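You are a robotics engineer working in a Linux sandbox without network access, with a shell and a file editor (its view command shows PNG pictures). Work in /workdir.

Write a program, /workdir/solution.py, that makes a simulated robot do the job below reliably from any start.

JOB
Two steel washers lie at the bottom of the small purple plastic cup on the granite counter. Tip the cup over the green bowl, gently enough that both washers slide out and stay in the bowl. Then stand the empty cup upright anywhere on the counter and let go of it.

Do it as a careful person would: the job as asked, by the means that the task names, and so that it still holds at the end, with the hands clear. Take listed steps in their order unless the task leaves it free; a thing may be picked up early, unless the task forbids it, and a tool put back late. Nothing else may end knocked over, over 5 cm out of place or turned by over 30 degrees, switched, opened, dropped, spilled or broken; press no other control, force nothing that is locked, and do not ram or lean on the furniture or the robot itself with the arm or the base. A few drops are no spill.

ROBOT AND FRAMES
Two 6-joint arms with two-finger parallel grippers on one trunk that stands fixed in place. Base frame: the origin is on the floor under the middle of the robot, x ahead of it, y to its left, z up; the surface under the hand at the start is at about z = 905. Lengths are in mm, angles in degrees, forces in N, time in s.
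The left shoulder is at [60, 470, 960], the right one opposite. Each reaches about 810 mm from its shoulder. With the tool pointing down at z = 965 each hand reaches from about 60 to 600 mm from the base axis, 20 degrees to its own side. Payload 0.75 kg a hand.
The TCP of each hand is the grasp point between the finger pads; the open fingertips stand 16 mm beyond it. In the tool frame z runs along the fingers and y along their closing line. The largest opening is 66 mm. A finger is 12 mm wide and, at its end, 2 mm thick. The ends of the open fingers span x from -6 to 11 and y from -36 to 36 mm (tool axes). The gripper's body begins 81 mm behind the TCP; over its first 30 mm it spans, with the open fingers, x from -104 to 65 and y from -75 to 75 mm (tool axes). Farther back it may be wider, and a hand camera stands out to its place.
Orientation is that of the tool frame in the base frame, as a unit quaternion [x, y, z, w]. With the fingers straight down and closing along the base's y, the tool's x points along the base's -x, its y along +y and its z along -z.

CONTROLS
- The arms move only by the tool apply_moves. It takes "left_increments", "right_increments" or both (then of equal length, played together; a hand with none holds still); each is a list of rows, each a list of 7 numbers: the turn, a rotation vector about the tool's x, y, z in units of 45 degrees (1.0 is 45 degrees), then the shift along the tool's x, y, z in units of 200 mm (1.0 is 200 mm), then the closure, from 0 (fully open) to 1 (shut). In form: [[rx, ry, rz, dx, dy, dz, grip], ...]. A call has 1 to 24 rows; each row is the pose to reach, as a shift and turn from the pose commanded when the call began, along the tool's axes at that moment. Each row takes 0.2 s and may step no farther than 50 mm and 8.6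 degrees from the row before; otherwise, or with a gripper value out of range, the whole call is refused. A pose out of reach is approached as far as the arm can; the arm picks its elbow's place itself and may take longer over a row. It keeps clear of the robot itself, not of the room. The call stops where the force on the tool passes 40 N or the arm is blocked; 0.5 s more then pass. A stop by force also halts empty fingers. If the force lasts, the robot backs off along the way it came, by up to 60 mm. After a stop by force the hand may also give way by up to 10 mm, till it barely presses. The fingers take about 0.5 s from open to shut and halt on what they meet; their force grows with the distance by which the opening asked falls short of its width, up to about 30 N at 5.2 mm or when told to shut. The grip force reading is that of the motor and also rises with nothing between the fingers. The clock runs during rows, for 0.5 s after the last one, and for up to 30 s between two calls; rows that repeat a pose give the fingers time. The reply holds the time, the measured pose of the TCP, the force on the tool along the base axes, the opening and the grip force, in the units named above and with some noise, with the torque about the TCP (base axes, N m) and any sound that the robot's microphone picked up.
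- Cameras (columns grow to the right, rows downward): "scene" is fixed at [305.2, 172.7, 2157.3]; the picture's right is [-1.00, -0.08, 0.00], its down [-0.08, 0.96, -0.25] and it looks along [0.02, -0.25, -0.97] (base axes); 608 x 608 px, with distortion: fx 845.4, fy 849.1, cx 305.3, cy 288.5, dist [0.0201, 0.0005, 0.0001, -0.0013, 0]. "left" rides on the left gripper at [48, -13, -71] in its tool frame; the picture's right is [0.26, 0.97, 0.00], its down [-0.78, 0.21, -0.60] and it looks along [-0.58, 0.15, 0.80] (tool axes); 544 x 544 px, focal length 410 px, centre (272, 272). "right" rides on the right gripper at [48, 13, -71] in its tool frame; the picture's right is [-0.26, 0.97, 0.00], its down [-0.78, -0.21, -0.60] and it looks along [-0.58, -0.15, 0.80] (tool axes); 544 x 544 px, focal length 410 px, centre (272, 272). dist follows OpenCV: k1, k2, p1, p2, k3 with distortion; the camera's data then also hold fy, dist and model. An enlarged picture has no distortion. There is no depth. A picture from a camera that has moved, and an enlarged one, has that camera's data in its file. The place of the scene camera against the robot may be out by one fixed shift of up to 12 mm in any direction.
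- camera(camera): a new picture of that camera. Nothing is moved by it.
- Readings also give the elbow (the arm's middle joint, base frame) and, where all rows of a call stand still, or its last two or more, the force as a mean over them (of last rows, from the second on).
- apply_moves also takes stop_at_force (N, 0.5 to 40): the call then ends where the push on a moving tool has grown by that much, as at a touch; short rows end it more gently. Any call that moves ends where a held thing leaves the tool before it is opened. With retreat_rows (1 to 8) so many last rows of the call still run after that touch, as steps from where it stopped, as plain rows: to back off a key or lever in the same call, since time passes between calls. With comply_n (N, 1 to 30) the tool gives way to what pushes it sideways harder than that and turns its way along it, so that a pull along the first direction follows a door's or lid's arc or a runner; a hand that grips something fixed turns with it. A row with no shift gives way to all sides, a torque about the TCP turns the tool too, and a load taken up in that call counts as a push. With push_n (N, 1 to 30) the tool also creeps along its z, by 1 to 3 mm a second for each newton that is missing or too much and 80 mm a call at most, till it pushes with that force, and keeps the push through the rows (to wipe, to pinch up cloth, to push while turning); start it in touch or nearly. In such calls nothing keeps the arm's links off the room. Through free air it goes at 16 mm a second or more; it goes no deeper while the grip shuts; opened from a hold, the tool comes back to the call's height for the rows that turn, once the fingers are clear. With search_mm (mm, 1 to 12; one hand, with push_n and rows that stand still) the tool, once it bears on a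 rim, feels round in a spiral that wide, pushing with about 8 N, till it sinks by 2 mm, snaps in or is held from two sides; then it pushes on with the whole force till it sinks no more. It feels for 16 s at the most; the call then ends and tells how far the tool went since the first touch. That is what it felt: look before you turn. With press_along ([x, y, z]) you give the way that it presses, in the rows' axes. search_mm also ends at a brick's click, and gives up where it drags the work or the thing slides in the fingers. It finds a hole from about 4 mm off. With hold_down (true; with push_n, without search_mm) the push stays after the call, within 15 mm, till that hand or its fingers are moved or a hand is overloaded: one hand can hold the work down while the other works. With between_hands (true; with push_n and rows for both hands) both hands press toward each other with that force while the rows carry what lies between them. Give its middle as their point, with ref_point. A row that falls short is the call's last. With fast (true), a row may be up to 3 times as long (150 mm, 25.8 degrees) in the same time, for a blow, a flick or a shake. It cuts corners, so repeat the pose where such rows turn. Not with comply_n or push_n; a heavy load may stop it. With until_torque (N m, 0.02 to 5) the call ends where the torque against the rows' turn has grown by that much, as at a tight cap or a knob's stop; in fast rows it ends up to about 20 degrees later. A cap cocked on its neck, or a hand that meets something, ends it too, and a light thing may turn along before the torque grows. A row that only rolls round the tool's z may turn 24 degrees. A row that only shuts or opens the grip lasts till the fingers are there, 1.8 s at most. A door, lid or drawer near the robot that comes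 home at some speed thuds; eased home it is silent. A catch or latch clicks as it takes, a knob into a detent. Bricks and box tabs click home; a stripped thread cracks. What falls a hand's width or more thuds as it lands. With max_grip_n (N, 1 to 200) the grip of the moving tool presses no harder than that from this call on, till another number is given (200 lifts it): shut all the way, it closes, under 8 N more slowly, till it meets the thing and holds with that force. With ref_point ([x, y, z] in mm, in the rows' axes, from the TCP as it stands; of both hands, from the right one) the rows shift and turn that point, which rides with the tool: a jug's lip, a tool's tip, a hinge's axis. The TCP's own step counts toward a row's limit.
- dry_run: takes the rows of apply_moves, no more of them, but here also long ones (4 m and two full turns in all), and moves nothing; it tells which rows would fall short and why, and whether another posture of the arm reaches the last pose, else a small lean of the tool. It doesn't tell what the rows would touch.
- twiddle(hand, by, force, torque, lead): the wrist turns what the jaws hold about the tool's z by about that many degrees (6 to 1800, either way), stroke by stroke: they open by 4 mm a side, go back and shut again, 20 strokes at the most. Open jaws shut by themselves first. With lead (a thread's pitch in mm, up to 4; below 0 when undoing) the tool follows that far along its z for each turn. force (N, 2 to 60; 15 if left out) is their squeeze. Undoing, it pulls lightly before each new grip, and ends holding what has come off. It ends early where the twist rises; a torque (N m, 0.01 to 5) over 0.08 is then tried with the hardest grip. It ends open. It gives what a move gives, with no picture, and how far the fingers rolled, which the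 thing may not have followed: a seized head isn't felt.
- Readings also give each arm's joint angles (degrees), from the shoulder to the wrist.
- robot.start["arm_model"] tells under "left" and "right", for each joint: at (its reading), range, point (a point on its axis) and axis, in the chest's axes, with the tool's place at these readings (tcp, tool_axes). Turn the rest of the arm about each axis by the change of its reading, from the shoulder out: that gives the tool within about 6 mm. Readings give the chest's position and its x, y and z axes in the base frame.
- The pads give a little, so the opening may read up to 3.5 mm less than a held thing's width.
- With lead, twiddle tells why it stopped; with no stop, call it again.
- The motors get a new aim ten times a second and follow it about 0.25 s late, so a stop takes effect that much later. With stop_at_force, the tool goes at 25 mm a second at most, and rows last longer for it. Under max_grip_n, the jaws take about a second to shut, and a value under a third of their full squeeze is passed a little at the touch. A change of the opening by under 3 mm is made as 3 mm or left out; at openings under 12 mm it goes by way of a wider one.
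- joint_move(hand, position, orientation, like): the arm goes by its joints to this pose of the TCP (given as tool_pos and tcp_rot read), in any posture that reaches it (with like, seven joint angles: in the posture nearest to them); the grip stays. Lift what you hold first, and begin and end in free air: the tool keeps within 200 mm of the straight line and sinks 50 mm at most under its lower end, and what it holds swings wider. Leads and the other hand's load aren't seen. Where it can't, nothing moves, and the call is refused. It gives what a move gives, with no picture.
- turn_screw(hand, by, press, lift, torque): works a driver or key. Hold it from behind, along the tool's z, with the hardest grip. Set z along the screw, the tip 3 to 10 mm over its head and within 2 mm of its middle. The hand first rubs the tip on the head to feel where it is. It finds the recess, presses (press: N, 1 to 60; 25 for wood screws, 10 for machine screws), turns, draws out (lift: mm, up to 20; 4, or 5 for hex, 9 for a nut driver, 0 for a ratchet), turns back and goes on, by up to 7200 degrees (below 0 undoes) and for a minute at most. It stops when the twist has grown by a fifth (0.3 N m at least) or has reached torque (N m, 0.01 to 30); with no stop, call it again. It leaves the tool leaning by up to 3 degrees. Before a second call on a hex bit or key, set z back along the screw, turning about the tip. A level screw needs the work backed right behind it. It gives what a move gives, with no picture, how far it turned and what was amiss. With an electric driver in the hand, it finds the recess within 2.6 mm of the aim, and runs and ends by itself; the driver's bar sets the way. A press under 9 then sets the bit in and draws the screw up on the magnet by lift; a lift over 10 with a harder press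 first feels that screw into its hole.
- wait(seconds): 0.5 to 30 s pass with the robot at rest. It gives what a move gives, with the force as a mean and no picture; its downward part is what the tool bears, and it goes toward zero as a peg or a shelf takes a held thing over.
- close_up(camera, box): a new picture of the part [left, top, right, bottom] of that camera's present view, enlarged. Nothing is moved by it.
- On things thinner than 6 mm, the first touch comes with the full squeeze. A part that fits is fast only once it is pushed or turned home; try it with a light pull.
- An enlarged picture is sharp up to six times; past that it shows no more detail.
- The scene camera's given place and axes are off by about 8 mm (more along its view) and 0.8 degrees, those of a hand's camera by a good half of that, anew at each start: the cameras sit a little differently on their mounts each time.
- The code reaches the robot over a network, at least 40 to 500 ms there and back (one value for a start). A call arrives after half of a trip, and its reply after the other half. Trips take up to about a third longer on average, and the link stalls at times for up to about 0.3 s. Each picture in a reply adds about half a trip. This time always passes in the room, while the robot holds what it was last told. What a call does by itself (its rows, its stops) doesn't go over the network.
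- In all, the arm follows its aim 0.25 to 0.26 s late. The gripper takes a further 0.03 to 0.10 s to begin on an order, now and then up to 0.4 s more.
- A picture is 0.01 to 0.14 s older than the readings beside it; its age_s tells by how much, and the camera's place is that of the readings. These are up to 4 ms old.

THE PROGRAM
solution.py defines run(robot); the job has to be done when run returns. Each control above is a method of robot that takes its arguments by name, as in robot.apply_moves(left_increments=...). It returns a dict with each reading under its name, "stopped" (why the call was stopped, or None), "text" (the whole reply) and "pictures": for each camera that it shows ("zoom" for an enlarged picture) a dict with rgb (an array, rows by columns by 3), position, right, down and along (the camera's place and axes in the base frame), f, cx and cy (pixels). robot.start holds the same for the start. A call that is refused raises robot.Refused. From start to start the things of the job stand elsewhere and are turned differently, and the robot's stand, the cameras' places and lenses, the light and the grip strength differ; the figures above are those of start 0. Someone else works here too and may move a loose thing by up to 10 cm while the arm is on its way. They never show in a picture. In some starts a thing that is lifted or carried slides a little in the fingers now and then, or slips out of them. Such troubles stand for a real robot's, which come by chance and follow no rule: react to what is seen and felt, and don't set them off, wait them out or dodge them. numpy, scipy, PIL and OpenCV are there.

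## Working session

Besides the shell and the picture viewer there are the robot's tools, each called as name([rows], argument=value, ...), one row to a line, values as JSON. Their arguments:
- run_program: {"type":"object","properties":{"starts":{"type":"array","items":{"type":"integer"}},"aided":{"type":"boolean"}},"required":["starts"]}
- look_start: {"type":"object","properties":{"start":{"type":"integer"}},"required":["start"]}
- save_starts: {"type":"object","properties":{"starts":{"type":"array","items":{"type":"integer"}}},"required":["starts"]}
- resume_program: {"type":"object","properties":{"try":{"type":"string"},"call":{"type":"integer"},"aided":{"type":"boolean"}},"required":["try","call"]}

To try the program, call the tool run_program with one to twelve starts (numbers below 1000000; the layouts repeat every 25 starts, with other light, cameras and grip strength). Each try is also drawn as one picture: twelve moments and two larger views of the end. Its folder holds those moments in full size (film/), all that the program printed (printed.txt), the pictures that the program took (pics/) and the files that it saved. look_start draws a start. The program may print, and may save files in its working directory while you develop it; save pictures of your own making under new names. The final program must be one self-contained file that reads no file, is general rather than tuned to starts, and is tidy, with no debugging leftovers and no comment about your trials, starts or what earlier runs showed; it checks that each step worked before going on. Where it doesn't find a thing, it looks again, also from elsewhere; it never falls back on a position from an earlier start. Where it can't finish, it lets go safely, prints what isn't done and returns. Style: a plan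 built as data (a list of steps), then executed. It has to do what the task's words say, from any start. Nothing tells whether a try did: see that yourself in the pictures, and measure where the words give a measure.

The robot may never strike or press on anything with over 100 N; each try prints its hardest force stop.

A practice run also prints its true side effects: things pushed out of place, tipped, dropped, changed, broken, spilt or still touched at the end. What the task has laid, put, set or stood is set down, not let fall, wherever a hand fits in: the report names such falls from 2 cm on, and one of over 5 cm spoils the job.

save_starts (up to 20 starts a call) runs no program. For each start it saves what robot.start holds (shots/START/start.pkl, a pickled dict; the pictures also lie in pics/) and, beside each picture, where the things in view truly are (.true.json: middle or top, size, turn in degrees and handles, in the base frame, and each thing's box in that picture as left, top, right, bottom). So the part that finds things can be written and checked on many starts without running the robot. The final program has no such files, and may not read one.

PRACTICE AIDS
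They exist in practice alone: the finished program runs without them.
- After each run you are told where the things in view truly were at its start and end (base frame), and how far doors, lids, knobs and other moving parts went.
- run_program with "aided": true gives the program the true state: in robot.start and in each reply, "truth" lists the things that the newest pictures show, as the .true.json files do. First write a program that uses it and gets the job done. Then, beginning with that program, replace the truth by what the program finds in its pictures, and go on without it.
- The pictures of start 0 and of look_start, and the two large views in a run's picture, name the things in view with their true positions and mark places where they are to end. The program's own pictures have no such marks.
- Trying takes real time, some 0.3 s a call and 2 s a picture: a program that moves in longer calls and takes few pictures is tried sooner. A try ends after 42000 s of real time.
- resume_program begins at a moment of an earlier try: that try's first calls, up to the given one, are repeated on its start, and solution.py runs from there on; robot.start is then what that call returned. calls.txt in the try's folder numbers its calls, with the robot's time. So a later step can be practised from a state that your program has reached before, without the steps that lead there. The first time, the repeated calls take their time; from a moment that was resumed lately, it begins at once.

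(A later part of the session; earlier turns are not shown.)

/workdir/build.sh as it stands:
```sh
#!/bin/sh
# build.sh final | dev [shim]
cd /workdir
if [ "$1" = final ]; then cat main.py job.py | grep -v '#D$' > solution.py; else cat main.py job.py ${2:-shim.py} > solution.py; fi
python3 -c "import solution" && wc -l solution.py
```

```bash
cd /workdir && ./build.sh final && grep -n '#D\|shim\|open(' solution.py; ls runs; ls runs | grep 014; cat runs/014_start146/out.txt | head -120; cat shim2.py
```

```text
953 solution.py
003_start0
004_start5
005_start1
005_start8
006_start10
006_start17
006_start4
006_start8
007_start11
007_start12
007_start13
007_start14
007_start15
007_start16
007_start18
007_start2
007_start3
007_start6
007_start7
007_start9
008_start19
008_start20
008_start21
008_start22
008_start23
008_start24
008_start35
008_start42
008_start54
008_start61
008_start77
008_start9
009_start100
009_start101
009_start102
009_start103
009_start104
009_start105
009_start17
009_start22
009_start27
009_start30
009_start32
009_start35
011_start106
011_start107
011_start108
011_start109
011_start110
011_start111
011_start112
011_start113
011_start114
011_start115
011_start27
011_start32
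012_start116
012_start117
012_start118
012_start119
012_start120
012_start121
012_start122
012_start123
012_start124
012_start125
012_start126
012_start127
013_start128
013_start129
013_start130
013_start131
013_start132
013_start133
013_start134
013_start136
013_start137
013_start138
013_start139
013_start141
014_start134
014_start142
014_start143
014_start144
014_start145
014_start146
014_start147
014_start148
014_start149
014_start150
014_start134
014_start142
014_start143
014_start144
014_start145
014_start146
014_start147
014_start148
014_start149
014_start150
== find the cup and the bowl
survey [525.  91. 914.] [419.  -67.1 914. ]
== choose a grip
plan 1.2 left [ 2.8 33. ] -26
== look into the bowl
  #2 t4.0 l n14 z1132.1 Fz-7.5 w65.9   t[523,90,957,0] c[415,-71,944,0] w[523,90,921,0]
  #3 t7.5 l n14 z1101.4 Fz-5.1 w65.9   t[523,90,957,0] c[415,-71,944,0] w[523,90,921,0]
mount [-1.1 -3.8 -2. ]
bowl [418.5 -61.  963.5] [ 2.2  1.  57.2] [ -0.4   6.1 -10.5]
steel 0.05
== look into the cup
  #6 t9.8 l n5 z1065.5 Fz0.6 w65.9   t[523,90,957,0] c[415,-71,944,0] w[523,90,921,0]
mount [ 0.4 -2.6 -1.9]
cup [526.2 100.2 992.5] [ 1.6  1.1 57.3] [3.9 4.1 4. ]
empty False
== close in on the cup
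  #9 t12.2 l n6 z1060.1 Fz0.7 w65.9   t[523,90,957,0] c[415,-71,944,0] w[523,90,919,0] w[523,90,921,0]
cup [527.6 103.6 990.6] [ 1.9  0.9 57.3] [ 1.4  3.4 -1.9]
  #11 t14.3 l n6 z1001.0 Fz6.2 w65.9   t[523,90,957,0] c[415,-71,944,0] w[523,90,921,0]
  #12 t15.1 l n1 z1004.7 Fz-7.3 w65.9   t[523,90,957,0] c[415,-71,944,0] w[523,90,921,0]
cup [530.  105.5 993.5] [ 1.4  0.8 57.3] [2.4 1.9 2.9]
  #15 t17.0 l n4 z984.8 Fz0.2 w65.9   t[523,90,957,0] c[415,-71,944,0] w[523,90,921,0]
  #16 t17.8 l n1 z981.3 Fz5.8 w65.9   t[523,90,957,0] c[415,-71,944,0] w[523,90,921,0]
cup [529.8 105.1 994.3] [ 0.7  0.9 57.3] [-0.3 -0.4  0.8]
  #18 t19.3 l n3 z966.3 Fz1.2 w65.9   t[523,90,957,0] c[415,-71,944,0] w[523,90,921,0]
cup [530.2 103.8 995.1] [ 0.6  0.8 57.3] [ 0.5 -1.3  0.7]
== pick up the cup
  #20 t22.0 l n5 z966.8 Fz0.6 w49.6   t[523,91,957,0] c[415,-71,944,0] w[523,91,919,0] w[523,91,921,0]
held [ 24.5   0.2 -14.5] [ 48.    0.1 -31.3] centre [529.6 104.3 952.7] 1.4
  #22 t23.9 l n5 z989.1 Fz-8.9 w49.6   t[523,91,980,0] c[415,-71,944,0] w[523,91,942,0] w[523,91,944,0]
held [ 24.5   0.3 -14.4] [ 48.    0.2 -31.2] centre [528.8 103.9 975. ] 0.9
Emulated move after pick_up bowl [  7.6 -65.5   0. ] hidden
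== carry the cup to the bowl
pour (6.533277492007116, -46.65743863553022) [ 423.8 -127.5  903.5]
  #25 t29.2 l n21 z1040.7 Fz-5.9 w49.6   t[416,-128,1036,2] c[398,-90,944,0] w[416,-129,998,2] w[416,-129,1000,2]
held [ 24.2  -0.  -14.8] [ 47.8   0.6 -31.6] centre [ 423.6 -118.7 1026.6] 1.4
under [-12.2  -3.6   0. ]
== tip the cup
  #28 t30.7 l n2 z1051.3 Fz-8.8 w49.6   t[403,-132,1047,2] c[398,-90,944,0] w[403,-133,1009,2] w[403,-133,1011,2]
  #29 t34.0 l n12 z1025.3 Fz-4.7 w49.6   t[386,-165,1026,59] c[398,-90,944,0] w[373,-191,1001,59] w[373,-189,1002,59]
held [ 24.    0.2 -14.9] [ 47.5   0.6 -32. ] centre [ 394.5 -156.5 1017.8] 59.9
  #32 t37.7 l n13 z1006.3 Fz3.9 w49.6   t[396,-174,1013,89] c[398,-90,944,0] w[390,-210,1005,93] w[391,-207,1005,97]
held [ 24.1  -0.2 -14.6] [ 47.4   0.5 -32.3] centre [ 405.7 -165.  1004.5] 88.2
  #34 t41.0 l n12 z1004.7 Fz4.8 w49.6   t[405,-174,1015,104] c[398,-90,944,0] w[403,-67,931,180] w[407,-98,931,180]
held [ 24.1   0.3 -14.9] [ 47.4   0.2 -32.2] centre [ 415.4 -165.8 1006.8] 102.3
  #36 t44.3 l n12 z995.0 Fz1.2 w49.6   t[425,-162,1008,115] c[398,-90,944,0]
held [ 23.6   0.2 -15.3] [ 47.8   0.1 -31.6] centre [ 436.3 -152.3 1000.3] 112.5
  #38 t49.0 l n19 z1030.2 Fz-7.5 w49.6   t[394,-173,1036,81] c[398,-90,944,0]
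  #39 t53.1 l n17 z1065.2 Fz-5.6 w49.6   t[404,-134,1061,2] c[398,-90,944,0]
held [ 24.7   0.  -15.1] [ 47.7   0.7 -31.8] centre [ 411.  -124.6 1051.7] 2.0
== set the cup down
  #42 t58.4 l n21 z985.5 Fz4.4 w49.6   t[524,90,976,0] c[398,-90,944,0] w[403,-67,931,180] w[407,-98,931,180]
held [ 24.4  -0.1 -15. ] [ 47.5   0.4 -32. ] centre [530.  102.9 971.5] 1.4
  #44 t60.6 l n6 z972.4 Fz5.4 w49.6   t[525,90,963,0] c[398,-90,944,0] w[403,-67,931,180] w[407,-98,931,180]
  #45 t61.6 l n2 z970.3 Fz4.8 w49.6   t[525,90,961,0] c[398,-90,944,0] w[403,-67,931,180] w[407,-98,931,180]
  #46 t62.6 l n2 z968.2 Fz5.0 w49.6   t[525,90,958,0] c[398,-90,944,0] w[403,-67,931,180] w[407,-98,931,180]
  #47 t63.6 l n2 z966.6 Fz5.5 w49.6   t[525,89,957,0] c[398,-90,944,0] w[403,-67,931,180] w[407,-98,931,180]
  #48 t65.2 l n2 z966.6 Fz6.7 w49.4   t[525,89,957,0] c[398,-90,944,0] w[403,-67,931,180] w[407,-98,931,180]
  #49 t66.2 l n2 z966.6 Fz8.3 w49.4   t[525,89,957,0] c[398,-90,944,0] w[403,-67,931,180] w[407,-98,931,180]
  #50 t67.0 l n1 z966.5 Fz3.1 w49.4   t[525,89,957,0] c[398,-90,944,0] w[403,-67,931,180] w[407,-98,931,180]
held [ 24.4  -0.1 -15. ] [ 47.9   0.2 -31.5] centre [531.9 101.9 952.6] 1.1
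== let go of the cup
  #52 t68.9 l n5 z965.3 Fz2.12 w65.9   t[525,89,957,0] c[398,-90,944,0] w[403,-67,931,180] w[407,-98,931,180]
  #53 t72.7 l n16 z1063.5 Fz-8.6 w65.9   t[525,89,957,0] c[398,-90,944,0] w[403,-67,931,180] w[407,-98,931,180]
cup [529.8 101.8 990.9] [ 1.8  1.  57.3] [-2.6 -0.7 -4.2]
== check that the cup is empty
  #55 t74.6 l n5 z1068.5 Fz-3.8 w65.9   t[525,89,957,0] c[398,-90,944,0] w[403,-67,931,180] w[407,-98,931,180]
mount [ 0.4 -3.4 -2.3]
cup [528.6  98.  993. ] [-0.3  1.7 57.3] [-1.3 -3.7  2.1]
empty True
== check that the washers are in the bowl
  #58 t78.2 l n11 z1090.5 Fz4.2 w65.9   t[525,89,957,0] c[398,-90,944,0] w[403,-67,931,180] w[407,-98,931,180]
mount [-0.4 -4.1 -1.1]
bowl [399.8 -81.1 963.6] [ 2.9  0.5 57.2] [-1.8 -0.6  0.1]
steel 1.98
== park the left arm
  #61 t82.7 l n16 z1137.2 Fz6.3 w65.9   t[525,89,957,0] c[398,-90,944,0] w[403,-67,931,180] w[407,-98,931,180]
  #62 t86.8 l n16 z1181.3 Fz7.5 w65.9   t[525,89,957,0] c[398,-90,944,0] w[403,-67,931,180] w[407,-98,931,180]
== park the right arm
Done: both washers are in the bowl and the empty cup stands on the counter.


# ---- practice shim
import pickle as _pk
_run = run
class _Spy:
    def __init__(s, robot):
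        s._r, s.start, s.Refused, s.log = robot, robot.start, robot.Refused, []
        s.log.append(("start", {}, robot.start))
    def __getattr__(s, name):
        f = getattr(s._r, name)
        def call(**kw):
            r = f(**kw)
            s.log.append((name, kw, r))
            tr = [t["name"][0]+str([int(x) for x in t["centre"]]+[t.get("tilt")]).replace(" ","") for t in r.get("truth", []) if t["name"][:3] in ("toy", "cer", "was", "sec", "ste")]
            side = "left" if "left_increments" in kw else "right"
            if name == "apply_moves":
                extra = [l for l in r["text"].split("\n") if not l.startswith(("left", "right", "chest", "clock"))]
                print(f"  #{len(s.log)-1} t{r['clock']} {side[0]} n{len(kw[side+'_increments'])} z{r[side+'_tool_pos'][2]} Fz{r.get(side+'_mean force', r[side+'_contact_force'])[2]} w{r[side+'_gripper_width']}", r["stopped"] or "", extra or "", " ".join(tr))
            return r
        return call
def run(robot):
    import io, contextlib, traceback
    np.set_printoptions(precision=1, suppress=True, linewidth=200, legacy="1.25")
    spy = _Spy(robot); buf = io.StringIO()
    try:
        with contextlib.redirect_stdout(buf):
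            _run(spy)
    finally:
        open("out.txt", "w").write(buf.getvalue())
        print("\n".join(l for l in buf.getvalue().split("\n") if l[:1].isupper()))
        _pk.dump(spy.log, open("log.pkl", "wb"))

# ---- practice emulation of troubles
import random as _rd, os as _os
_rd.seed(_os.urandom(8))
_CASES = [("pick_up","bowl",False),("look_into_cup","bowl",True),("pick_up","drop",True),("carry_to_bowl","drop",True),("tip","drop",True),("pick_up","bowl",True)]
_case = _rd.choice(_CASES)
def _patch(step, what, tracked):
    plain = getattr(Job, step); fired = []
    def wrapped(self):
        plain(self)
        if fired: return
        fired.append(1)
        if what == "drop":
            if step == "pick_up": self.arm.follow(line(self.arm.goal, shifted(self.arm.goal, 25 * UP), 8.0))
            self.arm.grip(0.0); self.arm.grip(1.0); print("Emulated slip after", step); self.check_hold(); return
        a = _rd.uniform(0, 6.28); d = _rd.uniform(30, 100) * np.array([np.cos(a), np.sin(a), 0])
        thing = getattr(self, what); thing.pose = shifted(thing.pose, d)
        print("Emulated move after", step, what, d, "tracked" if tracked else "hidden")
        if not tracked:
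            left = [3]; track = thing.track
            def blind(scene):
                left[0] -= 1
                return track(scene) if left[0] < 0 else False
            thing.track = blind
    setattr(Job, step, wrapped)
_patch(*_case)
```

```bash
cd /workdir && cat lib.py | head -60; ls runs/014_start146 runs/014_start146/pics; cat b4.py; cat b2.py
```

```text
import pickle,sys,glob,numpy as np,cv2
from main import *
np.set_printoptions(precision=1,suppress=True,linewidth=200)
def hand_views(d):
    log=pickle.load(open(d+'/log.pkl','rb')); mounts={}; last=log[0][2]
    for i,(n,kw,r) in enumerate(log):
        if n=='apply_moves': last=r
        if n!='camera' or kw['camera']=='scene': continue
        side=kw['camera']; v=View(r['pictures'][side])
        tool=make_pose(last[side+'_tool_pos'],Rotation.from_quat(last[side+'_tcp_rot']).as_matrix())
        if side not in mounts: mounts[side]=mount_error(v,tool)
        v.position+=tool[:3,:3]@mounts[side]
        yield i,v,tool,last[side+'_gripper_width'],r.get('truth',[]),last.get('truth',[])
def truth(ts,n):
    t=[t for t in ts if t['name'][:3]==n]
    return t[0] if t else None
def sheet(ims,cols,out='pics/a.png'):
    ims=list(ims)
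    while len(ims)%cols: ims.append(ims[0]*0)
    cv2.imwrite(out,np.vstack([np.hstack(ims[i:i+cols]) for i in range(0,len(ims),cols)])[...,::-1])
runs/014_start146:
calls.txt
film
film.png
log.pkl
out.txt
pics
printed.txt
solution.py

runs/014_start146/pics:
000_left.json
000_left.png
000_right.json
000_right.png
000_scene.json
000_scene.png
001_scene.json
001_scene.png
005_scene.json
005_scene.png
006_left.json
006_left.png
008_scene.json
008_scene.png
009_left.json
009_left.png
011_left.json
011_left.png
015_left.json
015_left.png
016_scene.json
016_scene.png
019_left.json
019_left.png
021_left.json
021_left.png
024_left.json
024_left.png
026_left.json
026_left.png
027_scene.json
027_scene.png
029_left.json
029_left.png
031_scene.json
031_scene.png
034_left.json
034_left.png
035_scene.json
035_scene.png
037_left.json
037_left.png
040_left.json
040_left.png
042_left.json
042_left.png
046_left.json
046_left.png
047_scene.json
047_scene.png
049_left.json
049_left.png
059_left.json
059_left.png
063_left.json
063_left.png
066_scene.json
066_scene.png
067_left.json
067_left.png
069_scene.json
069_scene.png
070_left.json
070_left.png
import pickle,json,numpy as np,cv2
from main import *
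from lib import sheet
def profile(view,place):
    shade=np.log(top_view(view,make_pose(place),0.0,300)[:341]+15)
    grain=np.abs(np.gradient(shade[...,1],axis=1))
    f=cv2.blur(np.dstack([shade[...,1],shade[...,0]-shade[...,2],shade[...,0]-shade[...,1],grain]),(40,5))
    f[...,3]=np.log(f[...,3]+1e-3)
    return f
if __name__=='__main__':
  ims=[]
  for n in range(40):
    st=pickle.load(open(f'shots/{n}/start.pkl','rb')); v=View(st['pictures']['scene'])
    T={t['name']:t for m in (n%25,n%25+25,n) if m<40 for c in ('left','right','scene') for t in json.load(open(f'shots/{m}/pics/000_{c}.true.json'))['things']}
    cup=find_level(v,purple,CUP,make_pose(914*UP))[:3,3]; bowl=find_level(v,green,BOWL,make_pose(914*UP))[:3,3]
    place=np.array([min(cup[0],bowl[0]),(cup[1]+bowl[1])/2,914])
    f=profile(v,place); ref=np.median(f[290:],axis=(0,1))
    ch=np.abs(f-ref)/[.45,.12,.08,.5]
    ok=(ch<1).all(axis=2)
    t=np.ascontiguousarray(top_view(v,make_pose(place),0,300)[:341].astype(np.uint8)); t[~ok]//=2
    fr=ok.mean(axis=1)
    t=np.hstack([t,np.zeros((341,200,3),np.uint8)])
    for i,x in enumerate(fr): t[i,601:601+int(x*199)]=255
    if 'granite counter' in T:
        e=int(T['granite counter']['top'][0]-215-(T['toy cup']['centre'][0]-cup[0])-place[0]+300); t[max(e,0):e+2,560:]=(255,0,0)
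    t=cv2.resize(t[::-1],(400,170),interpolation=cv2.INTER_AREA); cv2.putText(t,str(n),(3,14),0,.5,(255,255,0)); ims.append(t)
  sheet(ims,4)
import numpy as np
r=np.load('/workdir/b1.npy'); good=(r[:,1]>65)&(r[:,2]>150)&(r[:,3]>100); bad=r[:,1]<25
np.set_printoptions(precision=2,suppress=True)
for k in (4,5,6,7): print(k,np.percentile(r[good,k],[5,25,50,75,95]),np.percentile(r[bad,k],[0,1,5,25,50,95,99,100]))
for a,b,lo,hi in [(.5,.2,-9,9),(.5,.2,-.7,.5),(.4,.15,-.6,.4),(.5,.13,-.6,.4),(.4,.12,-.5,.35),(.35,.1,-.5,.3),(.4,.1,-.7,.4),(.4,.08,-.7,.4)]:
    ok=(r[:,4]<a)&(r[:,5]<b)&(r[:,6]>lo)&(r[:,7]<hi)
    print(a,b,lo,hi,'good',ok[good].mean().round(2),'worst start',min(ok[good&(r[:,0]==n)].mean() for n in np.unique(r[:,0])).round(2),'bad',ok[bad].sum(),bad.sum(),np.unique(r[ok&bad,0]))
```

```bash
cd /workdir && python3 -c "
import cv2,numpy as np
d='runs/014_start146/pics/'
ims=[cv2.resize(cv2.imread(d+n),(544,544)) for n in ('026_left.png','027_scene.png','029_left.png','034_left.png','035_scene.png','040_left.png')]
cv2.imwrite('pics/a.png',np.vstack([np.hstack(ims[:3]),np.hstack(ims[3:])]))"
```

```text
(no output)
```

View /workdir/pics/a.png

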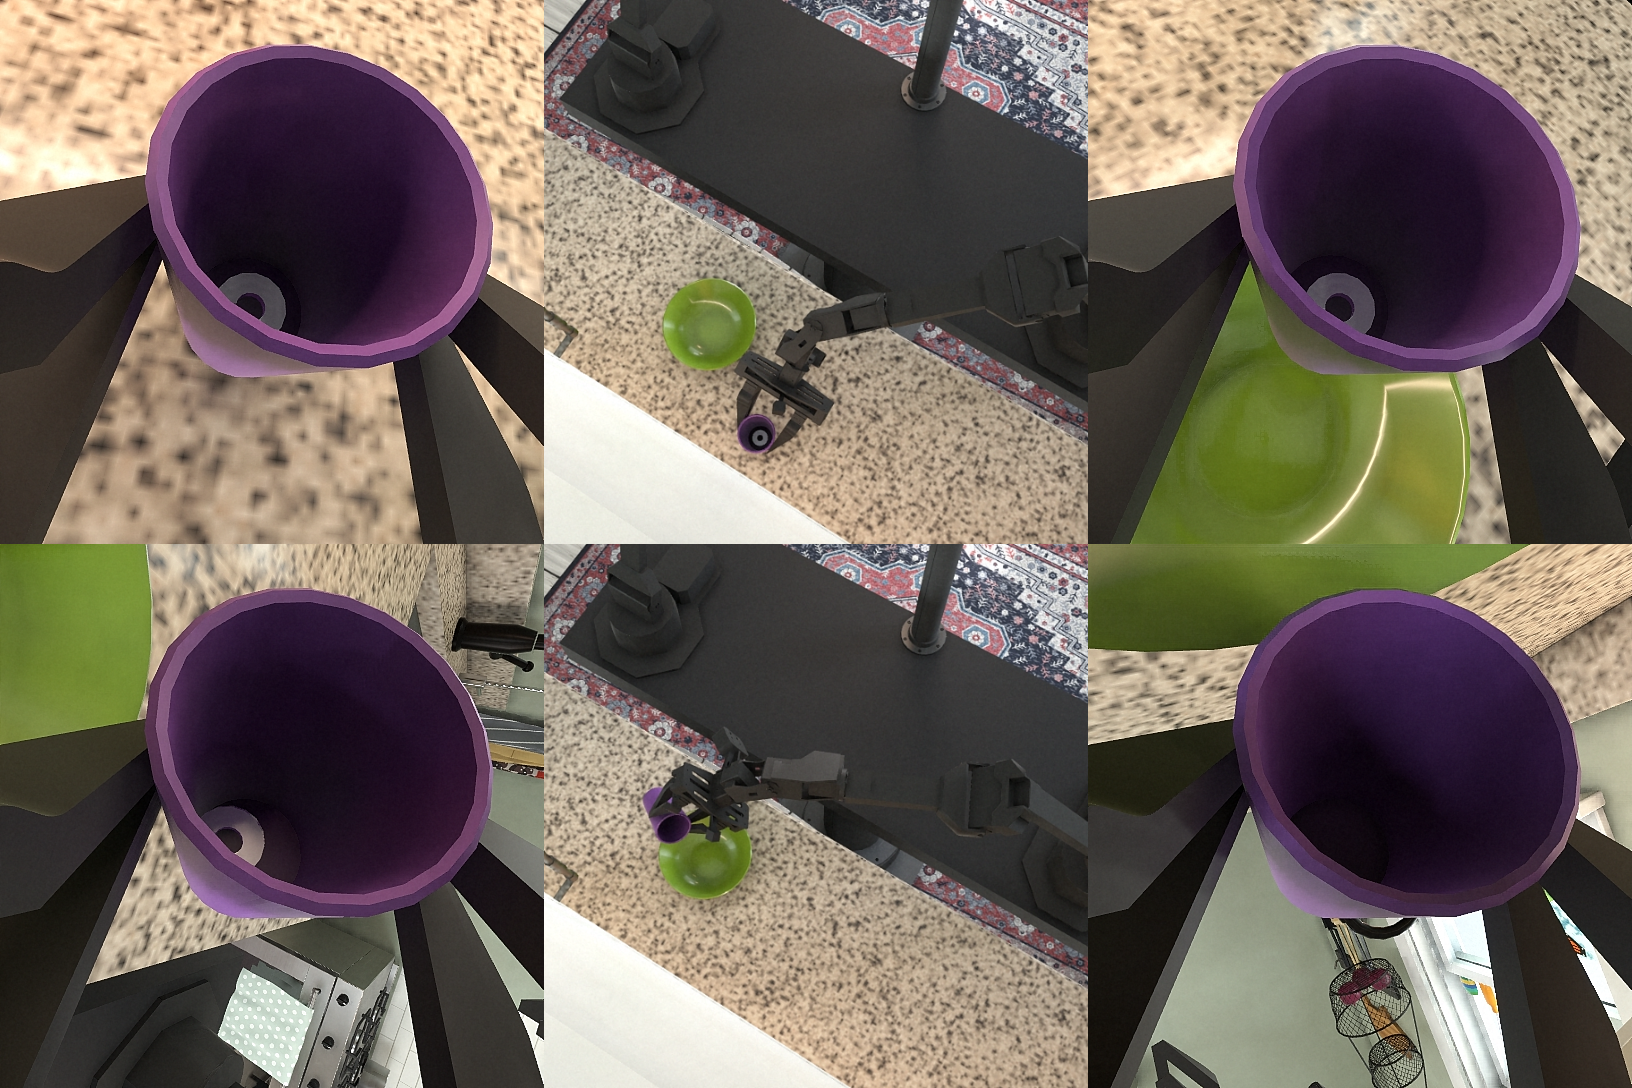

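```bash
cd /workdir && ./build.sh dev shim.py
```

```text
997 solution.py
```

run_program(starts=[200,201,202,203,204,205,206,207,208,209,210,211])

```text
start 200: the program ran to its end; ended at 195 s after 107 calls; force stops 0; side effects: none; picture: runs/015_start200/film.png
truly, at the start (base frame, mm): toy cup middle [354.0, 140.0, 957.0], turned -90.0 degrees; cereal bowl middle [432.0, -173.0, 944.0], turned 159.0 degrees; washer middle [354.0, 140.0, 921.0], turned -90.0 degrees; granite counter top [480.0, 0.0, 914.0], turned -90.0 degrees
truly, at the end (base frame, mm): toy cup middle [336.0, 32.0, 957.0], turned -103.0 degrees; cereal bowl middle [432.0, -173.0, 944.0], turned 159.0 degrees; washer middle [447.0, -199.0, 931.0], turned -10.0 degrees; washer middle [426.0, -189.0, 931.0], turned 45.0 degrees; granite counter top [480.0, 0.0, 914.0], turned -90.0 degrees
Done: both washers are in the bowl and the empty cup stands on the counter.

start 201: the program ran to its end; ended at 82 s after 61 calls; force stops 0; side effects: none; picture: runs/015_start201/film.png
truly, at the start (base frame, mm): toy cup middle [500.0, -74.0, 957.0], turned -90.0 degrees; cereal bowl middle [539.0, -238.0, 944.0], turned -95.0 degrees; washer middle [500.0, -74.0, 921.0], turned -90.0 degrees; granite counter top [580.0, -50.0, 914.0], turned -90.0 degrees; dishwasher start button middle [376.0, -375.0, 835.0], slid to -0.0 (shut 0.0, open 3.0)
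truly, at the end (base frame, mm): toy cup middle [501.0, -75.0, 957.0], turned -100.0 degrees; cereal bowl middle [539.0, -238.0, 944.0], turned -95.0 degrees; washer middle [534.0, -212.0, 931.0], turned -9.0 degrees; washer middle [544.0, -233.0, 931.0], turned 91.0 degrees; granite counter top [580.0, -50.0, 914.0], turned -90.0 degrees; dishwasher start button middle [376.0, -375.0, 835.0], slid to -0.0 (shut 0.0, open 3.0)
truly, parts that move: dishwasher start button slides from 0 (shut) to 3 (open) mm: -0 at the start, -0 to -0 on the way, -0 at the end; garbage disposal switch turns from -24 (shut) to 24 (open) degrees: -24 at the start, -24 to -24 on the way, -24 at the end
Done: both washers are in the bowl and the empty cup stands on the counter.

start 202: the program ran to its end; ended at 97 s after 76 calls; force stops 0; side effects: none; picture: runs/015_start202/film.png
truly, at the start (base frame, mm): toy cup middle [450.0, 140.0, 957.0], turned -90.0 degrees; cereal bowl middle [438.0, -112.0, 944.0], turned -132.0 degrees; granite counter top [580.0, 0.0, 914.0], turned -90.0 degrees; dishwasher start button middle [376.0, -325.0, 835.0], slid to -0.0 (shut 0.0, open 3.0)
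truly, at the end (base frame, mm): toy cup middle [588.0, -219.0, 957.0], turned -114.0 degrees; cereal bowl middle [438.0, -112.0, 944.0], turned -132.0 degrees; washer middle [443.0, -112.0, 933.0], turned 161.0 degrees; washer middle [434.0, -112.0, 931.0], turned 162.0 degrees; granite counter top [580.0, 0.0, 914.0], turned -90.0 degrees; dishwasher start button middle [376.0, -325.0, 835.0], slid to -0.0 (shut 0.0, open 3.0)
truly, parts that move: dishwasher start button slides from 0 (shut) to 3 (open) mm: -0 at the start, -0 to -0 on the way, -0 at the end; narrow cabinet drawer slides from 0 (shut) to 400 (open) mm: 0 at the start, 0 to 0 on the way, 0 at the end
Done: both washers are in the bowl and the empty cup stands on the counter.

start 203: the program ran to its end; ended at 189 s after 114 calls; force stops 1, the hardest at 40 N; side effects: none; picture: runs/015_start203/film.png
truly, at the start (base frame, mm): toy cup middle [450.0, 132.0, 957.0], turned -90.0 degrees; cereal bowl middle [443.0, -60.0, 944.0], turned -169.0 degrees; washer middle [450.0, 132.0, 921.0], turned -90.0 degrees; granite counter top [530.0, -150.0, 914.0], turned -90.0 degrees; toaster cancel button middle [566.0, 649.0, 961.0], slid to -0.0 (shut 0.0, open 3.0); toaster dial middle [560.0, 719.0, 961.0], turned to 120.0 degrees (shut 0.0, open 240.0); toaster lever middle [655.0, 685.0, 1023.0], slid to -0.0 (shut 0.0, open 60.0)
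truly, at the end (base frame, mm): toy cup middle [454.0, 129.0, 957.0], turned -110.0 degrees; cereal bowl middle [443.0, -60.0, 944.0], turned -169.0 degrees; washer middle [420.0, -61.0, 933.0], turned 67.0 degrees; washer middle [426.0, -59.0, 931.0], turned 39.0 degrees; granite counter top [530.0, -150.0, 914.0], turned -90.0 degrees
truly, parts that move: toaster cancel button slides from 0 (shut) to 3 (open) mm: -0 at the start, -0 to -0 on the way, -0 at the end; toaster dial turns from 0 (shut) to 240 (open) degrees: 120 at the start, 120 to 120 on the way, 120 at the end; toaster lever slides from 0 (shut) to 60 (open) mm: -0 at the start, -0 to -0 on the way, -0 at the end; narrow cabinet drawer slides from 0 (shut) to 400 (open) mm: 0 at the start, 0 to 0 on the way, 0 at the end
Could not tip the cup: the left arm was stopped: stopped in row 4 (left hand): the force on the tool passed its limit at 40 N (the readings are from after the stop); the commanded pose is now the measured one.
Done: both washers are in the bowl and the empty cup stands on the counter.

start 204: the program ran to its end; ended at 137 s after 93 calls; force stops 0; side effects: none; picture: runs/015_start204/film.png
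truly, at the start (base frame, mm): toy cup middle [450.0, 197.0, 957.0], turned -90.0 degrees; cereal bowl middle [490.0, -118.0, 944.0], turned 162.0 degrees; washer middle [450.0, 197.0, 921.0], turned -90.0 degrees; granite counter top [530.0, -50.0, 914.0], turned -90.0 degrees; toaster cancel button middle [566.0, 749.0, 961.0], slid to -0.0 (shut 0.0, open 3.0)
truly, at the end (base frame, mm): toy cup middle [396.0, 88.0, 957.0], turned -85.0 degrees; cereal bowl middle [490.0, -118.0, 944.0], turned 162.0 degrees; washer middle [486.0, -117.0, 931.0], turned 117.0 degrees; washer middle [509.0, -120.0, 931.0], turned 154.0 degrees; granite counter top [530.0, -50.0, 914.0], turned -90.0 degrees
truly, parts that move: toaster cancel button slides from 0 (shut) to 3 (open) mm: -0 at the start, -0 to -0 on the way, -0 at the end; narrow cabinet drawer slides from 0 (shut) to 400 (open) mm: 0 at the start, 0 to 0 on the way, 0 at the end
Done: both washers are in the bowl and the empty cup stands on the counter.

start 205: the program ran to its end; ended at 90 s after 67 calls; force stops 0; side effects: none; picture: runs/015_start205/film.png
truly, at the start (base frame, mm): toy cup middle [545.0, 90.0, 957.0], turned -90.0 degrees; cereal bowl middle [483.0, -58.0, 944.0], turned 9.0 degrees; washer middle [545.0, 90.0, 921.0], turned -90.0 degrees; granite counter top [530.0, -50.0, 914.0], turned -90.0 degrees
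truly, at the end (base frame, mm): toy cup middle [547.0, 90.0, 957.0], turned -88.0 degrees; cereal bowl middle [483.0, -58.0, 944.0], turned 8.0 degrees; washer middle [483.0, -64.0, 933.0], turned -24.0 degrees; washer middle [477.0, -65.0, 931.0], turned -4.0 degrees; granite counter top [530.0, -50.0, 914.0], turned -90.0 degrees
truly, parts that move: narrow cabinet drawer slides from 0 (shut) to 400 (open) mm: 0 at the start, 0 to 0 on the way, 0 at the end
Done: both washers are in the bowl and the empty cup stands on the counter.

start 206: the program ran to its end; ended at 90 s after 66 calls; force stops 0; side effects: none; picture: runs/015_start206/film.png
truly, at the start (base frame, mm): toy cup middle [361.0, 90.0, 957.0], turned -90.0 degrees; cereal bowl middle [490.0, -104.0, 944.0], turned -110.0 degrees; washer middle [361.0, 90.0, 921.0], turned -90.0 degrees; narrow cabinet drawer middle [481.0, 337.0, 775.0], slid to 0.0 (shut 0.0, open 400.0)
truly, at the end (base frame, mm): toy cup middle [362.0, 90.0, 957.0], turned -89.0 degrees; cereal bowl middle [490.0, -104.0, 944.0], turned -111.0 degrees; washer middle [510.0, -126.0, 931.0], turned 51.0 degrees; washer middle [488.0, -121.0, 931.0], turned 54.0 degrees; narrow cabinet drawer middle [481.0, 337.0, 775.0], slid to 0.0 (shut 0.0, open 400.0); toaster dial middle [510.0, 819.0, 961.0], turned to 120.0 degrees (shut 0.0, open 240.0)
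truly, parts that move: narrow cabinet drawer slides from 0 (shut) to 400 (open) mm: 0 at the start, 0 to 0 on the way, 0 at the end; toaster dial turns from 0 (shut) to 240 (open) degrees: 120 at the start, 120 to 120 on the way, 120 at the end
Done: both washers are in the bowl and the empty cup stands on the counter.

start 207: the program ran to its end; ended at 91 s after 67 calls; force stops 0; side effects: none; picture: runs/015_start207/film.png
truly, at the start (base frame, mm): toy cup middle [500.0, 52.0, 957.0], turned -90.0 degrees; cereal bowl middle [427.0, -131.0, 944.0], turned -87.0 degrees; washer middle [500.0, 52.0, 921.0], turned -90.0 degrees; granite counter top [580.0, -50.0, 914.0], turned -90.0 degrees; dishwasher start button middle [376.0, -375.0, 835.0], slid to -0.0 (shut 0.0, open 3.0)
truly, at the end (base frame, mm): toy cup middle [501.0, 52.0, 957.0], turned -90.0 degrees; cereal bowl middle [427.0, -131.0, 944.0], turned -87.0 degrees; washer middle [447.0, -154.0, 932.0], turned -92.0 degrees; washer middle [432.0, -141.0, 931.0], turned -38.0 degrees; granite counter top [580.0, -50.0, 914.0], turned -90.0 degrees; dishwasher start button middle [376.0, -375.0, 835.0], slid to -0.0 (shut 0.0, open 3.0)
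truly, parts that move: dishwasher start button slides from 0 (shut) to 3 (open) mm: -0 at the start, -0 to -0 on the way, -0 at the end; narrow cabinet drawer slides from 0 (shut) to 400 (open) mm: 0 at the start, 0 to 0 on the way, 0 at the end
Done: both washers are in the bowl and the empty cup stands on the counter.

start 208: the program ran to its end; ended at 107 s after 63 calls; force stops 0; side effects: none; picture: runs/015_start208/film.png
truly, at the start (base frame, mm): toy cup middle [450.0, 259.0, 957.0], turned -90.0 degrees; cereal bowl middle [441.0, -1.0, 944.0], turned -102.0 degrees; washer middle [450.0, 259.0, 921.0], turned -90.0 degrees; granite counter top [530.0, -50.0, 914.0], turned -90.0 degrees
truly, at the end (base frame, mm): toy cup middle [452.0, 253.0, 957.0], turned -62.0 degrees; cereal bowl middle [441.0, -1.0, 944.0], turned -102.0 degrees; washer middle [443.0, -6.0, 931.0], turned -165.0 degrees; washer middle [429.0, -16.0, 932.0], turned 178.0 degrees; granite counter top [530.0, -50.0, 914.0], turned -90.0 degrees
truly, parts that move: narrow cabinet drawer slides from 0 (shut) to 400 (open) mm: 0 at the start, 0 to 0 on the way, 0 at the end
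Done: both washers are in the bowl and the empty cup stands on the counter.

start 209: the program ran to its end; ended at 101 s after 71 calls; force stops 0; side effects: none; picture: runs/015_start209/film.png
truly, at the start (base frame, mm): toy cup middle [500.0, 248.0, 957.0], turned -90.0 degrees; cereal bowl middle [459.0, 76.0, 944.0], turned -13.0 degrees; washer middle [500.0, 248.0, 921.0], turned -90.0 degrees; granite counter top [580.0, 200.0, 914.0], turned -90.0 degrees; sink tip-out front middle [401.0, -683.0, 790.0], turned to -0.0 degrees (shut 0.0, open 38.0)
truly, at the end (base frame, mm): toy cup middle [500.0, 249.0, 957.0], turned -79.0 degrees; cereal bowl middle [459.0, 76.0, 944.0], turned -13.0 degrees; washer middle [453.0, 56.0, 931.0], turned -156.0 degrees; washer middle [434.0, 88.0, 931.0], turned -89.0 degrees; granite counter top [580.0, 200.0, 914.0], turned -90.0 degrees; sink tip-out front middle [401.0, -683.0, 790.0], turned to -0.0 degrees (shut 0.0, open 38.0)
truly, parts that move: sink tip-out front turns from 0 (shut) to 38 (open) degrees: -0 at the start, -0 to -0 on the way, -0 at the end
Done: both washers are in the bowl and the empty cup stands on the counter.

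start 210: the program ran to its end; ended at 155 s after 99 calls; force stops 0; side effects: none; picture: runs/015_start210/film.png
truly, at the start (base frame, mm): toy cup middle [544.0, 90.0, 957.0], turned -90.0 degrees; cereal bowl middle [546.0, -102.0, 944.0], turned -2.0 degrees; washer middle [544.0, 90.0, 921.0], turned -90.0 degrees; granite counter top [480.0, -50.0, 914.0], turned -90.0 degrees
truly, at the end (base frame, mm): toy cup middle [455.0, 13.0, 957.0], turned -103.0 degrees; cereal bowl middle [546.0, -102.0, 944.0], turned -2.0 degrees; washer middle [524.0, -99.0, 931.0], turned -141.0 degrees; washer middle [561.0, -127.0, 931.0], turned -39.0 degrees; granite counter top [480.0, -50.0, 914.0], turned -90.0 degrees
Done: both washers are in the bowl and the empty cup stands on the counter.

start 211: the program ran to its end; ended at 97 s after 68 calls; force stops 0; side effects: none; picture: runs/015_start211/film.png
truly, at the start (base frame, mm): toy cup middle [450.0, -23.0, 957.0], turned -90.0 degrees; cereal bowl middle [566.0, -149.0, 944.0], turned -98.0 degrees; washer middle [450.0, -23.0, 921.0], turned -90.0 degrees; granite counter top [530.0, -100.0, 914.0], turned -90.0 degrees
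truly, at the end (base frame, mm): toy cup middle [450.0, -24.0, 957.0], turned -91.0 degrees; cereal bowl middle [566.0, -149.0, 944.0], turned -98.0 degrees; washer middle [560.0, -148.0, 933.0], turned 132.0 degrees; washer middle [557.0, -137.0, 931.0], turned 145.0 degrees; granite counter top [530.0, -100.0, 914.0], turned -90.0 degrees
truly, parts that move: narrow cabinet drawer slides from 0 (shut) to 400 (open) mm: 0 at the start, 0 to 0 on the way, 0 at the end; garbage disposal switch turns from -24 (shut) to 24 (open) degrees: -24 at the start, -24 to -24 on the way, -24 at the end
Done: both washers are in the bowl and the empty cup stands on the counter.
```

```bash
cd /workdir && cat runs/015_start203/out.txt | cut -c1-220
```

```text
== find the cup and the bowl
survey [451.6 140.1 914. ] [443.7 -51.  914. ]
== choose a grip
plan 1.3 left [14.9 33. ] -24
== look into the bowl
  #2 t4.6 l n14 z1133.6 Fz-10.8 w66.0   
  #3 t8.3 l n14 z1098.8 Fz-6.5 w66.0   
mount [-7.1 -3.   9. ]
bowl [446.4 -51.3 967.5] [-0.4 -1.4 57.3] [ 2.7 -0.3 -6.5]
steel 0.0
== look into the cup
  #6 t12.4 l n9 z1069.3 Fz2.6 w66.0   
mount [-6.  -1.5  9. ]
cup [451.8 136.5 999.8] [-0.8 -1.8 57.3] [-2.9 -4.8  7.3]
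empty False
== close in on the cup
  #9 t16.1 l n7 z1065.6 Fz1.1 w66.0   
cup [ 452.5  136.5 1000.3] [ 0.7 -1.9 57.3] [0.6 0.1 0.5]
  #11 t18.8 l n6 z1009.6 Fz6.5 w66.0   
  #12 t19.8 l n1 z1011.3 Fz-0.9 w66.0   
cup [ 452.8  134.7 1000.9] [ 0.4 -2.  57.3] [ 0.3 -1.8  0.6]
  #15 t22.7 l n4 z988.6 Fz6.2 w66.0   
cup [ 452.7  133.8 1001.1] [-0.  -2.1 57.3] [-0.1 -0.9  0.2]
  #17 t24.8 l n3 z975.7 Fz0.3 w66.0   
  #18 t26.0 l n1 z971.5 Fz4.5 w66.0   
cup [ 453.   133.4 1001.1] [ 0.  -1.6 57.3] [ 0.2 -0.4 -0. ]
== pick up the cup
  #20 t29.9 l n5 z970.1 Fz2.96 w48.5   
held [ 26.2   0.8 -16.5] [ 48.2  -0.5 -31. ] centre [452.7 135.  958.5] 1.6
  #22 t32.4 l n5 z994.0 Fz-10.5 w49.3   
held [ 17.7   0.8 -17.7] [ 41.3  -0.1 -39.7] centre [456.6 133.1 976.8] 12.1
== carry the cup to the bowl
pour (5.479130144821503, -23.608814975124858) [446.8 -49.8 907.5]
  #25 t37.7 l n16 z1050.6 Fz-9.7 w47.5   
held [ 12.6   0.6 -24.3] [ 37.4  -0.9 -43.4] centre [ 434.2  -47.6 1034.2] 5.1
under [-1.  -1.5 -0. ]
== tip the cup
  #28 t40.4 l n2 z1056.9 Fz-12.3 w47.5   
  #29 t41.9 l n16 z1047.2 Fz-10.4 w46.8 stopped in row 4 (left hand): the force on the tool passed its limit at 40 N (the readings are from after the stop); the commanded pose is now the measured one ['stops so far: 1, t
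Could not tip the cup: the left arm was stopped: stopped in row 4 (left hand): the force on the tool passed its limit at 40 N (the readings are from after the stop); the commanded pose is now the measured one.
== set the cup down
  #32 t49.2 l n17 z1010.6 Fz0.7 w46.8  ['stops so far: 1, the hardest at 40 N'] 
held [ 11.    0.5 -27.5] [ 35.7  -0.3 -44.8] centre [451.6 134.9 996. ] 3.5
  #34 t52.1 l n7 z990.6 Fz6.5 w46.8  ['stops so far: 1, the hardest at 40 N'] 
  #35 t53.4 l n2 z988.2 Fz6.9 w46.8  ['stops so far: 1, the hardest at 40 N'] 
  #36 t54.7 l n2 z986.0 Fz7.1 w46.8  ['stops so far: 1, the hardest at 40 N'] 
  #37 t55.9 l n2 z983.0 Fz5.8 w46.8  ['stops so far: 1, the hardest at 40 N'] 
  #38 t57.2 l n2 z981.4 Fz6.3 w46.8  ['stops so far: 1, the hardest at 40 N'] 
  #39 t58.5 l n2 z979.7 Fz5.9 w46.8  ['stops so far: 1, the hardest at 40 N'] 
  #40 t59.7 l n2 z977.7 Fz6.5 w46.8  ['stops so far: 1, the hardest at 40 N'] 
  #41 t61.0 l n2 z975.2 Fz6.6 w46.8  ['stops so far: 1, the hardest at 40 N'] 
  #42 t62.3 l n2 z973.7 Fz6.4 w46.7  ['stops so far: 1, the hardest at 40 N'] 
  #43 t63.5 l n2 z972.1 Fz6.7 w46.7  ['stops so far: 1, the hardest at 40 N'] 
  #44 t64.8 l n2 z970.7 Fz6.8 w46.8  ['stops so far: 1, the hardest at 40 N'] 
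  #45 t66.1 l n2 z970.5 Fz8.5 w46.7  ['stops so far: 1, the hardest at 40 N'] 
  #46 t67.3 l n2 z970.3 Fz8.6 w46.7  ['stops so far: 1, the hardest at 40 N'] 
  #47 t68.4 l n1 z970.1 Fz2.8 w46.7  ['stops so far: 1, the hardest at 40 N'] 
held [ 11.    0.6 -27.7] [ 37.    0.7 -43.8] centre [455.2 135.1 956. ] 1.3
== free the hand
  #49 t71.9 l n5 z970.1 Fz2.07 w65.7  ['stops so far: 1, the hardest at 40 N'] 
  #50 t76.0 l n16 z1067.4 Fz-9.7 w65.7  ['stops so far: 1, the hardest at 40 N'] 
== park the left arm
  #51 t79.5 l n13 z1117.2 Fz-9.1 w65.7  ['stops so far: 1, the hardest at 40 N'] 
  #52 t82.9 l n13 z1176.2 Fz-8.4 w65.7  ['stops so far: 1, the hardest at 40 N'] 
== park the right arm
== find the cup and the bowl
survey [455.9 134.3 914. ] [446.9 -49.8 914. ]
== choose a grip
plan 1.5 left [ 1.7 33. ] -34
== look into the bowl
  #54 t87.8 l n15 z1146.9 Fz-10.7 w65.7  ['stops so far: 1, the hardest at 40 N'] 
  #55 t91.7 l n15 z1109.0 Fz-6.0 w65.7  ['stops so far: 1, the hardest at 40 N'] 
mount [-7.5 -4.1  8.6]
bowl [446.2 -50.7 966.4] [-0.5 -1.5 57.3] [-0.6 -0.9 -7.6]
steel 0.0
== look into the cup
  #58 t96.0 l n10 z1069.8 Fz1.8 w65.7  ['stops so far: 1, the hardest at 40 N'] 
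mount [-6.  -1.9  9. ]
cup [ 455.4  135.6 1000.2] [ 0.5 -1.8 57.3] [-0.4  0.7  8.8]
empty False
== close in on the cup
  #61 t99.5 l n6 z1067.8 Fz1.1 w65.7  ['stops so far: 1, the hardest at 40 N'] 
mount [-6.  -2.2  9. ]
cup [ 456.5  135.6 1000.2] [ 0.4 -1.9 57.3] [ 1.1 -0.  -0. ]
  #63 t102.3 l n6 z1010.0 Fz7.0 w65.7  ['stops so far: 1, the hardest at 40 N'] 
  #64 t103.3 l n1 z1019.1 Fz-8.1 w65.7  ['stops so far: 1, the hardest at 40 N'] 
  #65 t104.4 l n1 z1016.7 Fz-1.8 w65.7  ['stops so far: 1, the hardest at 40 N'] 
cup [ 457.1  133.6 1001. ] [ 0.3 -1.9 57.3] [ 0.6 -2.1  0.8]
  #68 t107.3 l n4 z989.4 Fz-0.6 w65.7  ['stops so far: 1, the hardest at 40 N'] 
cup [ 456.7  132.9 1001. ] [-0.1 -2.  57.3] [-0.4 -0.6  0. ]
  #70 t109.4 l n3 z973.2 Fz1.4 w65.7  ['stops so far: 1, the hardest at 40 N'] 
cup [ 456.7  132.3 1001. ] [-0.  -1.8 57.3] [-0.  -0.6  0. ]
== pick up the cup
  #72 t113.1 l n5 z973.0 Fz0.39 w48.6  ['stops so far: 1, the hardest at 40 N'] 
held [ 23.2   0.1 -15.6] [ 48.    0.5 -31.2] centre [457.2 132.5 958.4] 1.9
  #74 t115.6 l n5 z989.4 Fz-9.6 w48.6  ['stops so far: 1, the hardest at 40 N'] 
held [ 23.3   0.1 -16. ] [ 48.    0.2 -31.3] centre [453.2 135.  975.2] 2.3
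== carry the cup to the bowl
pour (1.332774148162442, -33.73758122246553) [446.8 -49.1 906.5]
  #77 t120.9 l n16 z1049.5 Fz-4.9 w47.3  ['stops so far: 1, the hardest at 40 N'] 
held [ 21.2  -0.1 -21.5] [ 46.3  -0.9 -33.7] centre [ 432.9  -47.  1036.6] 3.1
under [ 0.3 -2.7 -0. ]
== tip the cup
  #80 t123.5 l n2 z1053.8 Fz-7.1 w47.3  ['stops so far: 1, the hardest at 40 N'] 
  #81 t126.8 l n12 z1027.8 Fz-2.3 w47.3  ['stops so far: 1, the hardest at 40 N'] 
held [ 20.9   0.4 -21.4] [ 46.1  -0.5 -34.1] centre [ 433.2  -85.9 1022.6] 55.7
  #84 t131.6 l n13 z1013.8 Fz5.8 w47.3  ['stops so far: 1, the hardest at 40 N'] 
held [ 20.   -0.6 -21.2] [ 46.1  -0.4 -34. ] centre [ 446.8  -93.3 1015.5] 84.6
  #86 t135.5 l n12 z1007.7 Fz-0.9 w47.3  ['stops so far: 1, the hardest at 40 N'] 
held [ 20.6  -0.2 -21.3] [ 46.3  -1.1 -33.7] centre [ 455.9  -88.9 1014.2] 99.5
  #88 t139.4 l n12 z1007.0 Fz-0.6 w47.3  ['stops so far: 1, the hardest at 40 N'] 
held [ 20.3  -0.6 -21. ] [ 46.7  -1.1 -33.2] centre [ 472.7  -72.1 1017.4] 113.7
  #90 t144.8 l n19 z1034.5 Fz-9.3 w47.3  ['stops so far: 1, the hardest at 40 N'] 
  #91 t149.1 l n17 z1066.6 Fz-8.9 w46.5  ['stops so far: 1, the hardest at 40 N'] 
held [ 20.8  -0.5 -25.5] [ 44.6  -1.1 -35.9] centre [ 437.6  -50.6 1055.9] 3.4
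== set the cup down
  #94 t155.2 l n17 z988.5 Fz-2.0 w44.7  ['stops so far: 1, the hardest at 40 N'] 
held [ 20.5  -0.1 -33. ] [ 41.6  -0.6 -39.4] centre [453.7 137.2 982.8] 4.6
  #96 t158.3 l n8 z968.9 Fz6.3 w44.7  ['stops so far: 1, the hardest at 40 N'] 
  #97 t159.5 l n2 z964.9 Fz6.5 w44.7  ['stops so far: 1, the hardest at 40 N'] 
  #98 t160.8 l n2 z963.8 Fz6.9 w44.7  ['stops so far: 1, the hardest at 40 N'] 
  #99 t162.1 l n2 z962.7 Fz6.5 w44.7  ['stops so far: 1, the hardest at 40 N'] 
  #100 t163.3 l n2 z962.5 Fz8.9 w44.7  ['stops so far: 1, the hardest at 40 N'] 
  #101 t164.6 l n2 z962.4 Fz9.1 w44.7  ['stops so far: 1, the hardest at 40 N'] 
  #102 t165.7 l n1 z962.3 Fz3.1 w44.7  ['stops so far: 1, the hardest at 40 N'] 
held [ 20.7  -0.2 -32.7] [ 41.6  -0.9 -39.3] centre [458.3 132.3 957.3] 0.8
== let go of the cup
  #104 t168.8 l n5 z962.4 Fz-1.05 w65.7  ['stops so far: 1, the hardest at 40 N'] 
  #105 t172.8 l n16 z1056.8 Fz-9.4 w65.7  ['stops so far: 1, the hardest at 40 N'] 
mount [-6.4 -3.   9.4]
cup [455.8 133.9 999.4] [ 0.5 -2.  57.3] [-2.3  2.2 -0.4]
== check that the cup is empty
  #107 t175.1 l n3 z1077.7 Fz-4.1 w65.7  ['stops so far: 1, the hardest at 40 N'] 
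mount [-7.9 -3.4  9.4]
cup [455.9 134.7 999.9] [-0.8 -2.2 57.3] [0.1 0.8 0.5]
empty True
== check that the washers are in the bowl
  #110 t179.5 l n10 z1096.5 Fz-6.1 w65.7  ['stops so far: 1, the hardest at 40 N'] 
mount [-7.5 -3.4  9. ]
bowl [446.6 -51.4 967. ] [-0.3 -1.4 57.3] [0.1 2.  0.6]
steel 1.62
== park the left arm
  #113 t185.0 l n16 z1135.7 Fz8.6 w65.7  ['stops so far: 1, the hardest at 40 N'] 
  #114 t188.9 l n15 z1176.2 Fz11.2 w65.7  ['stops so far: 1, the hardest at 40 N'] 
== park the right arm
Done: both washers are in the bowl and the empty cup stands on the counter.
```

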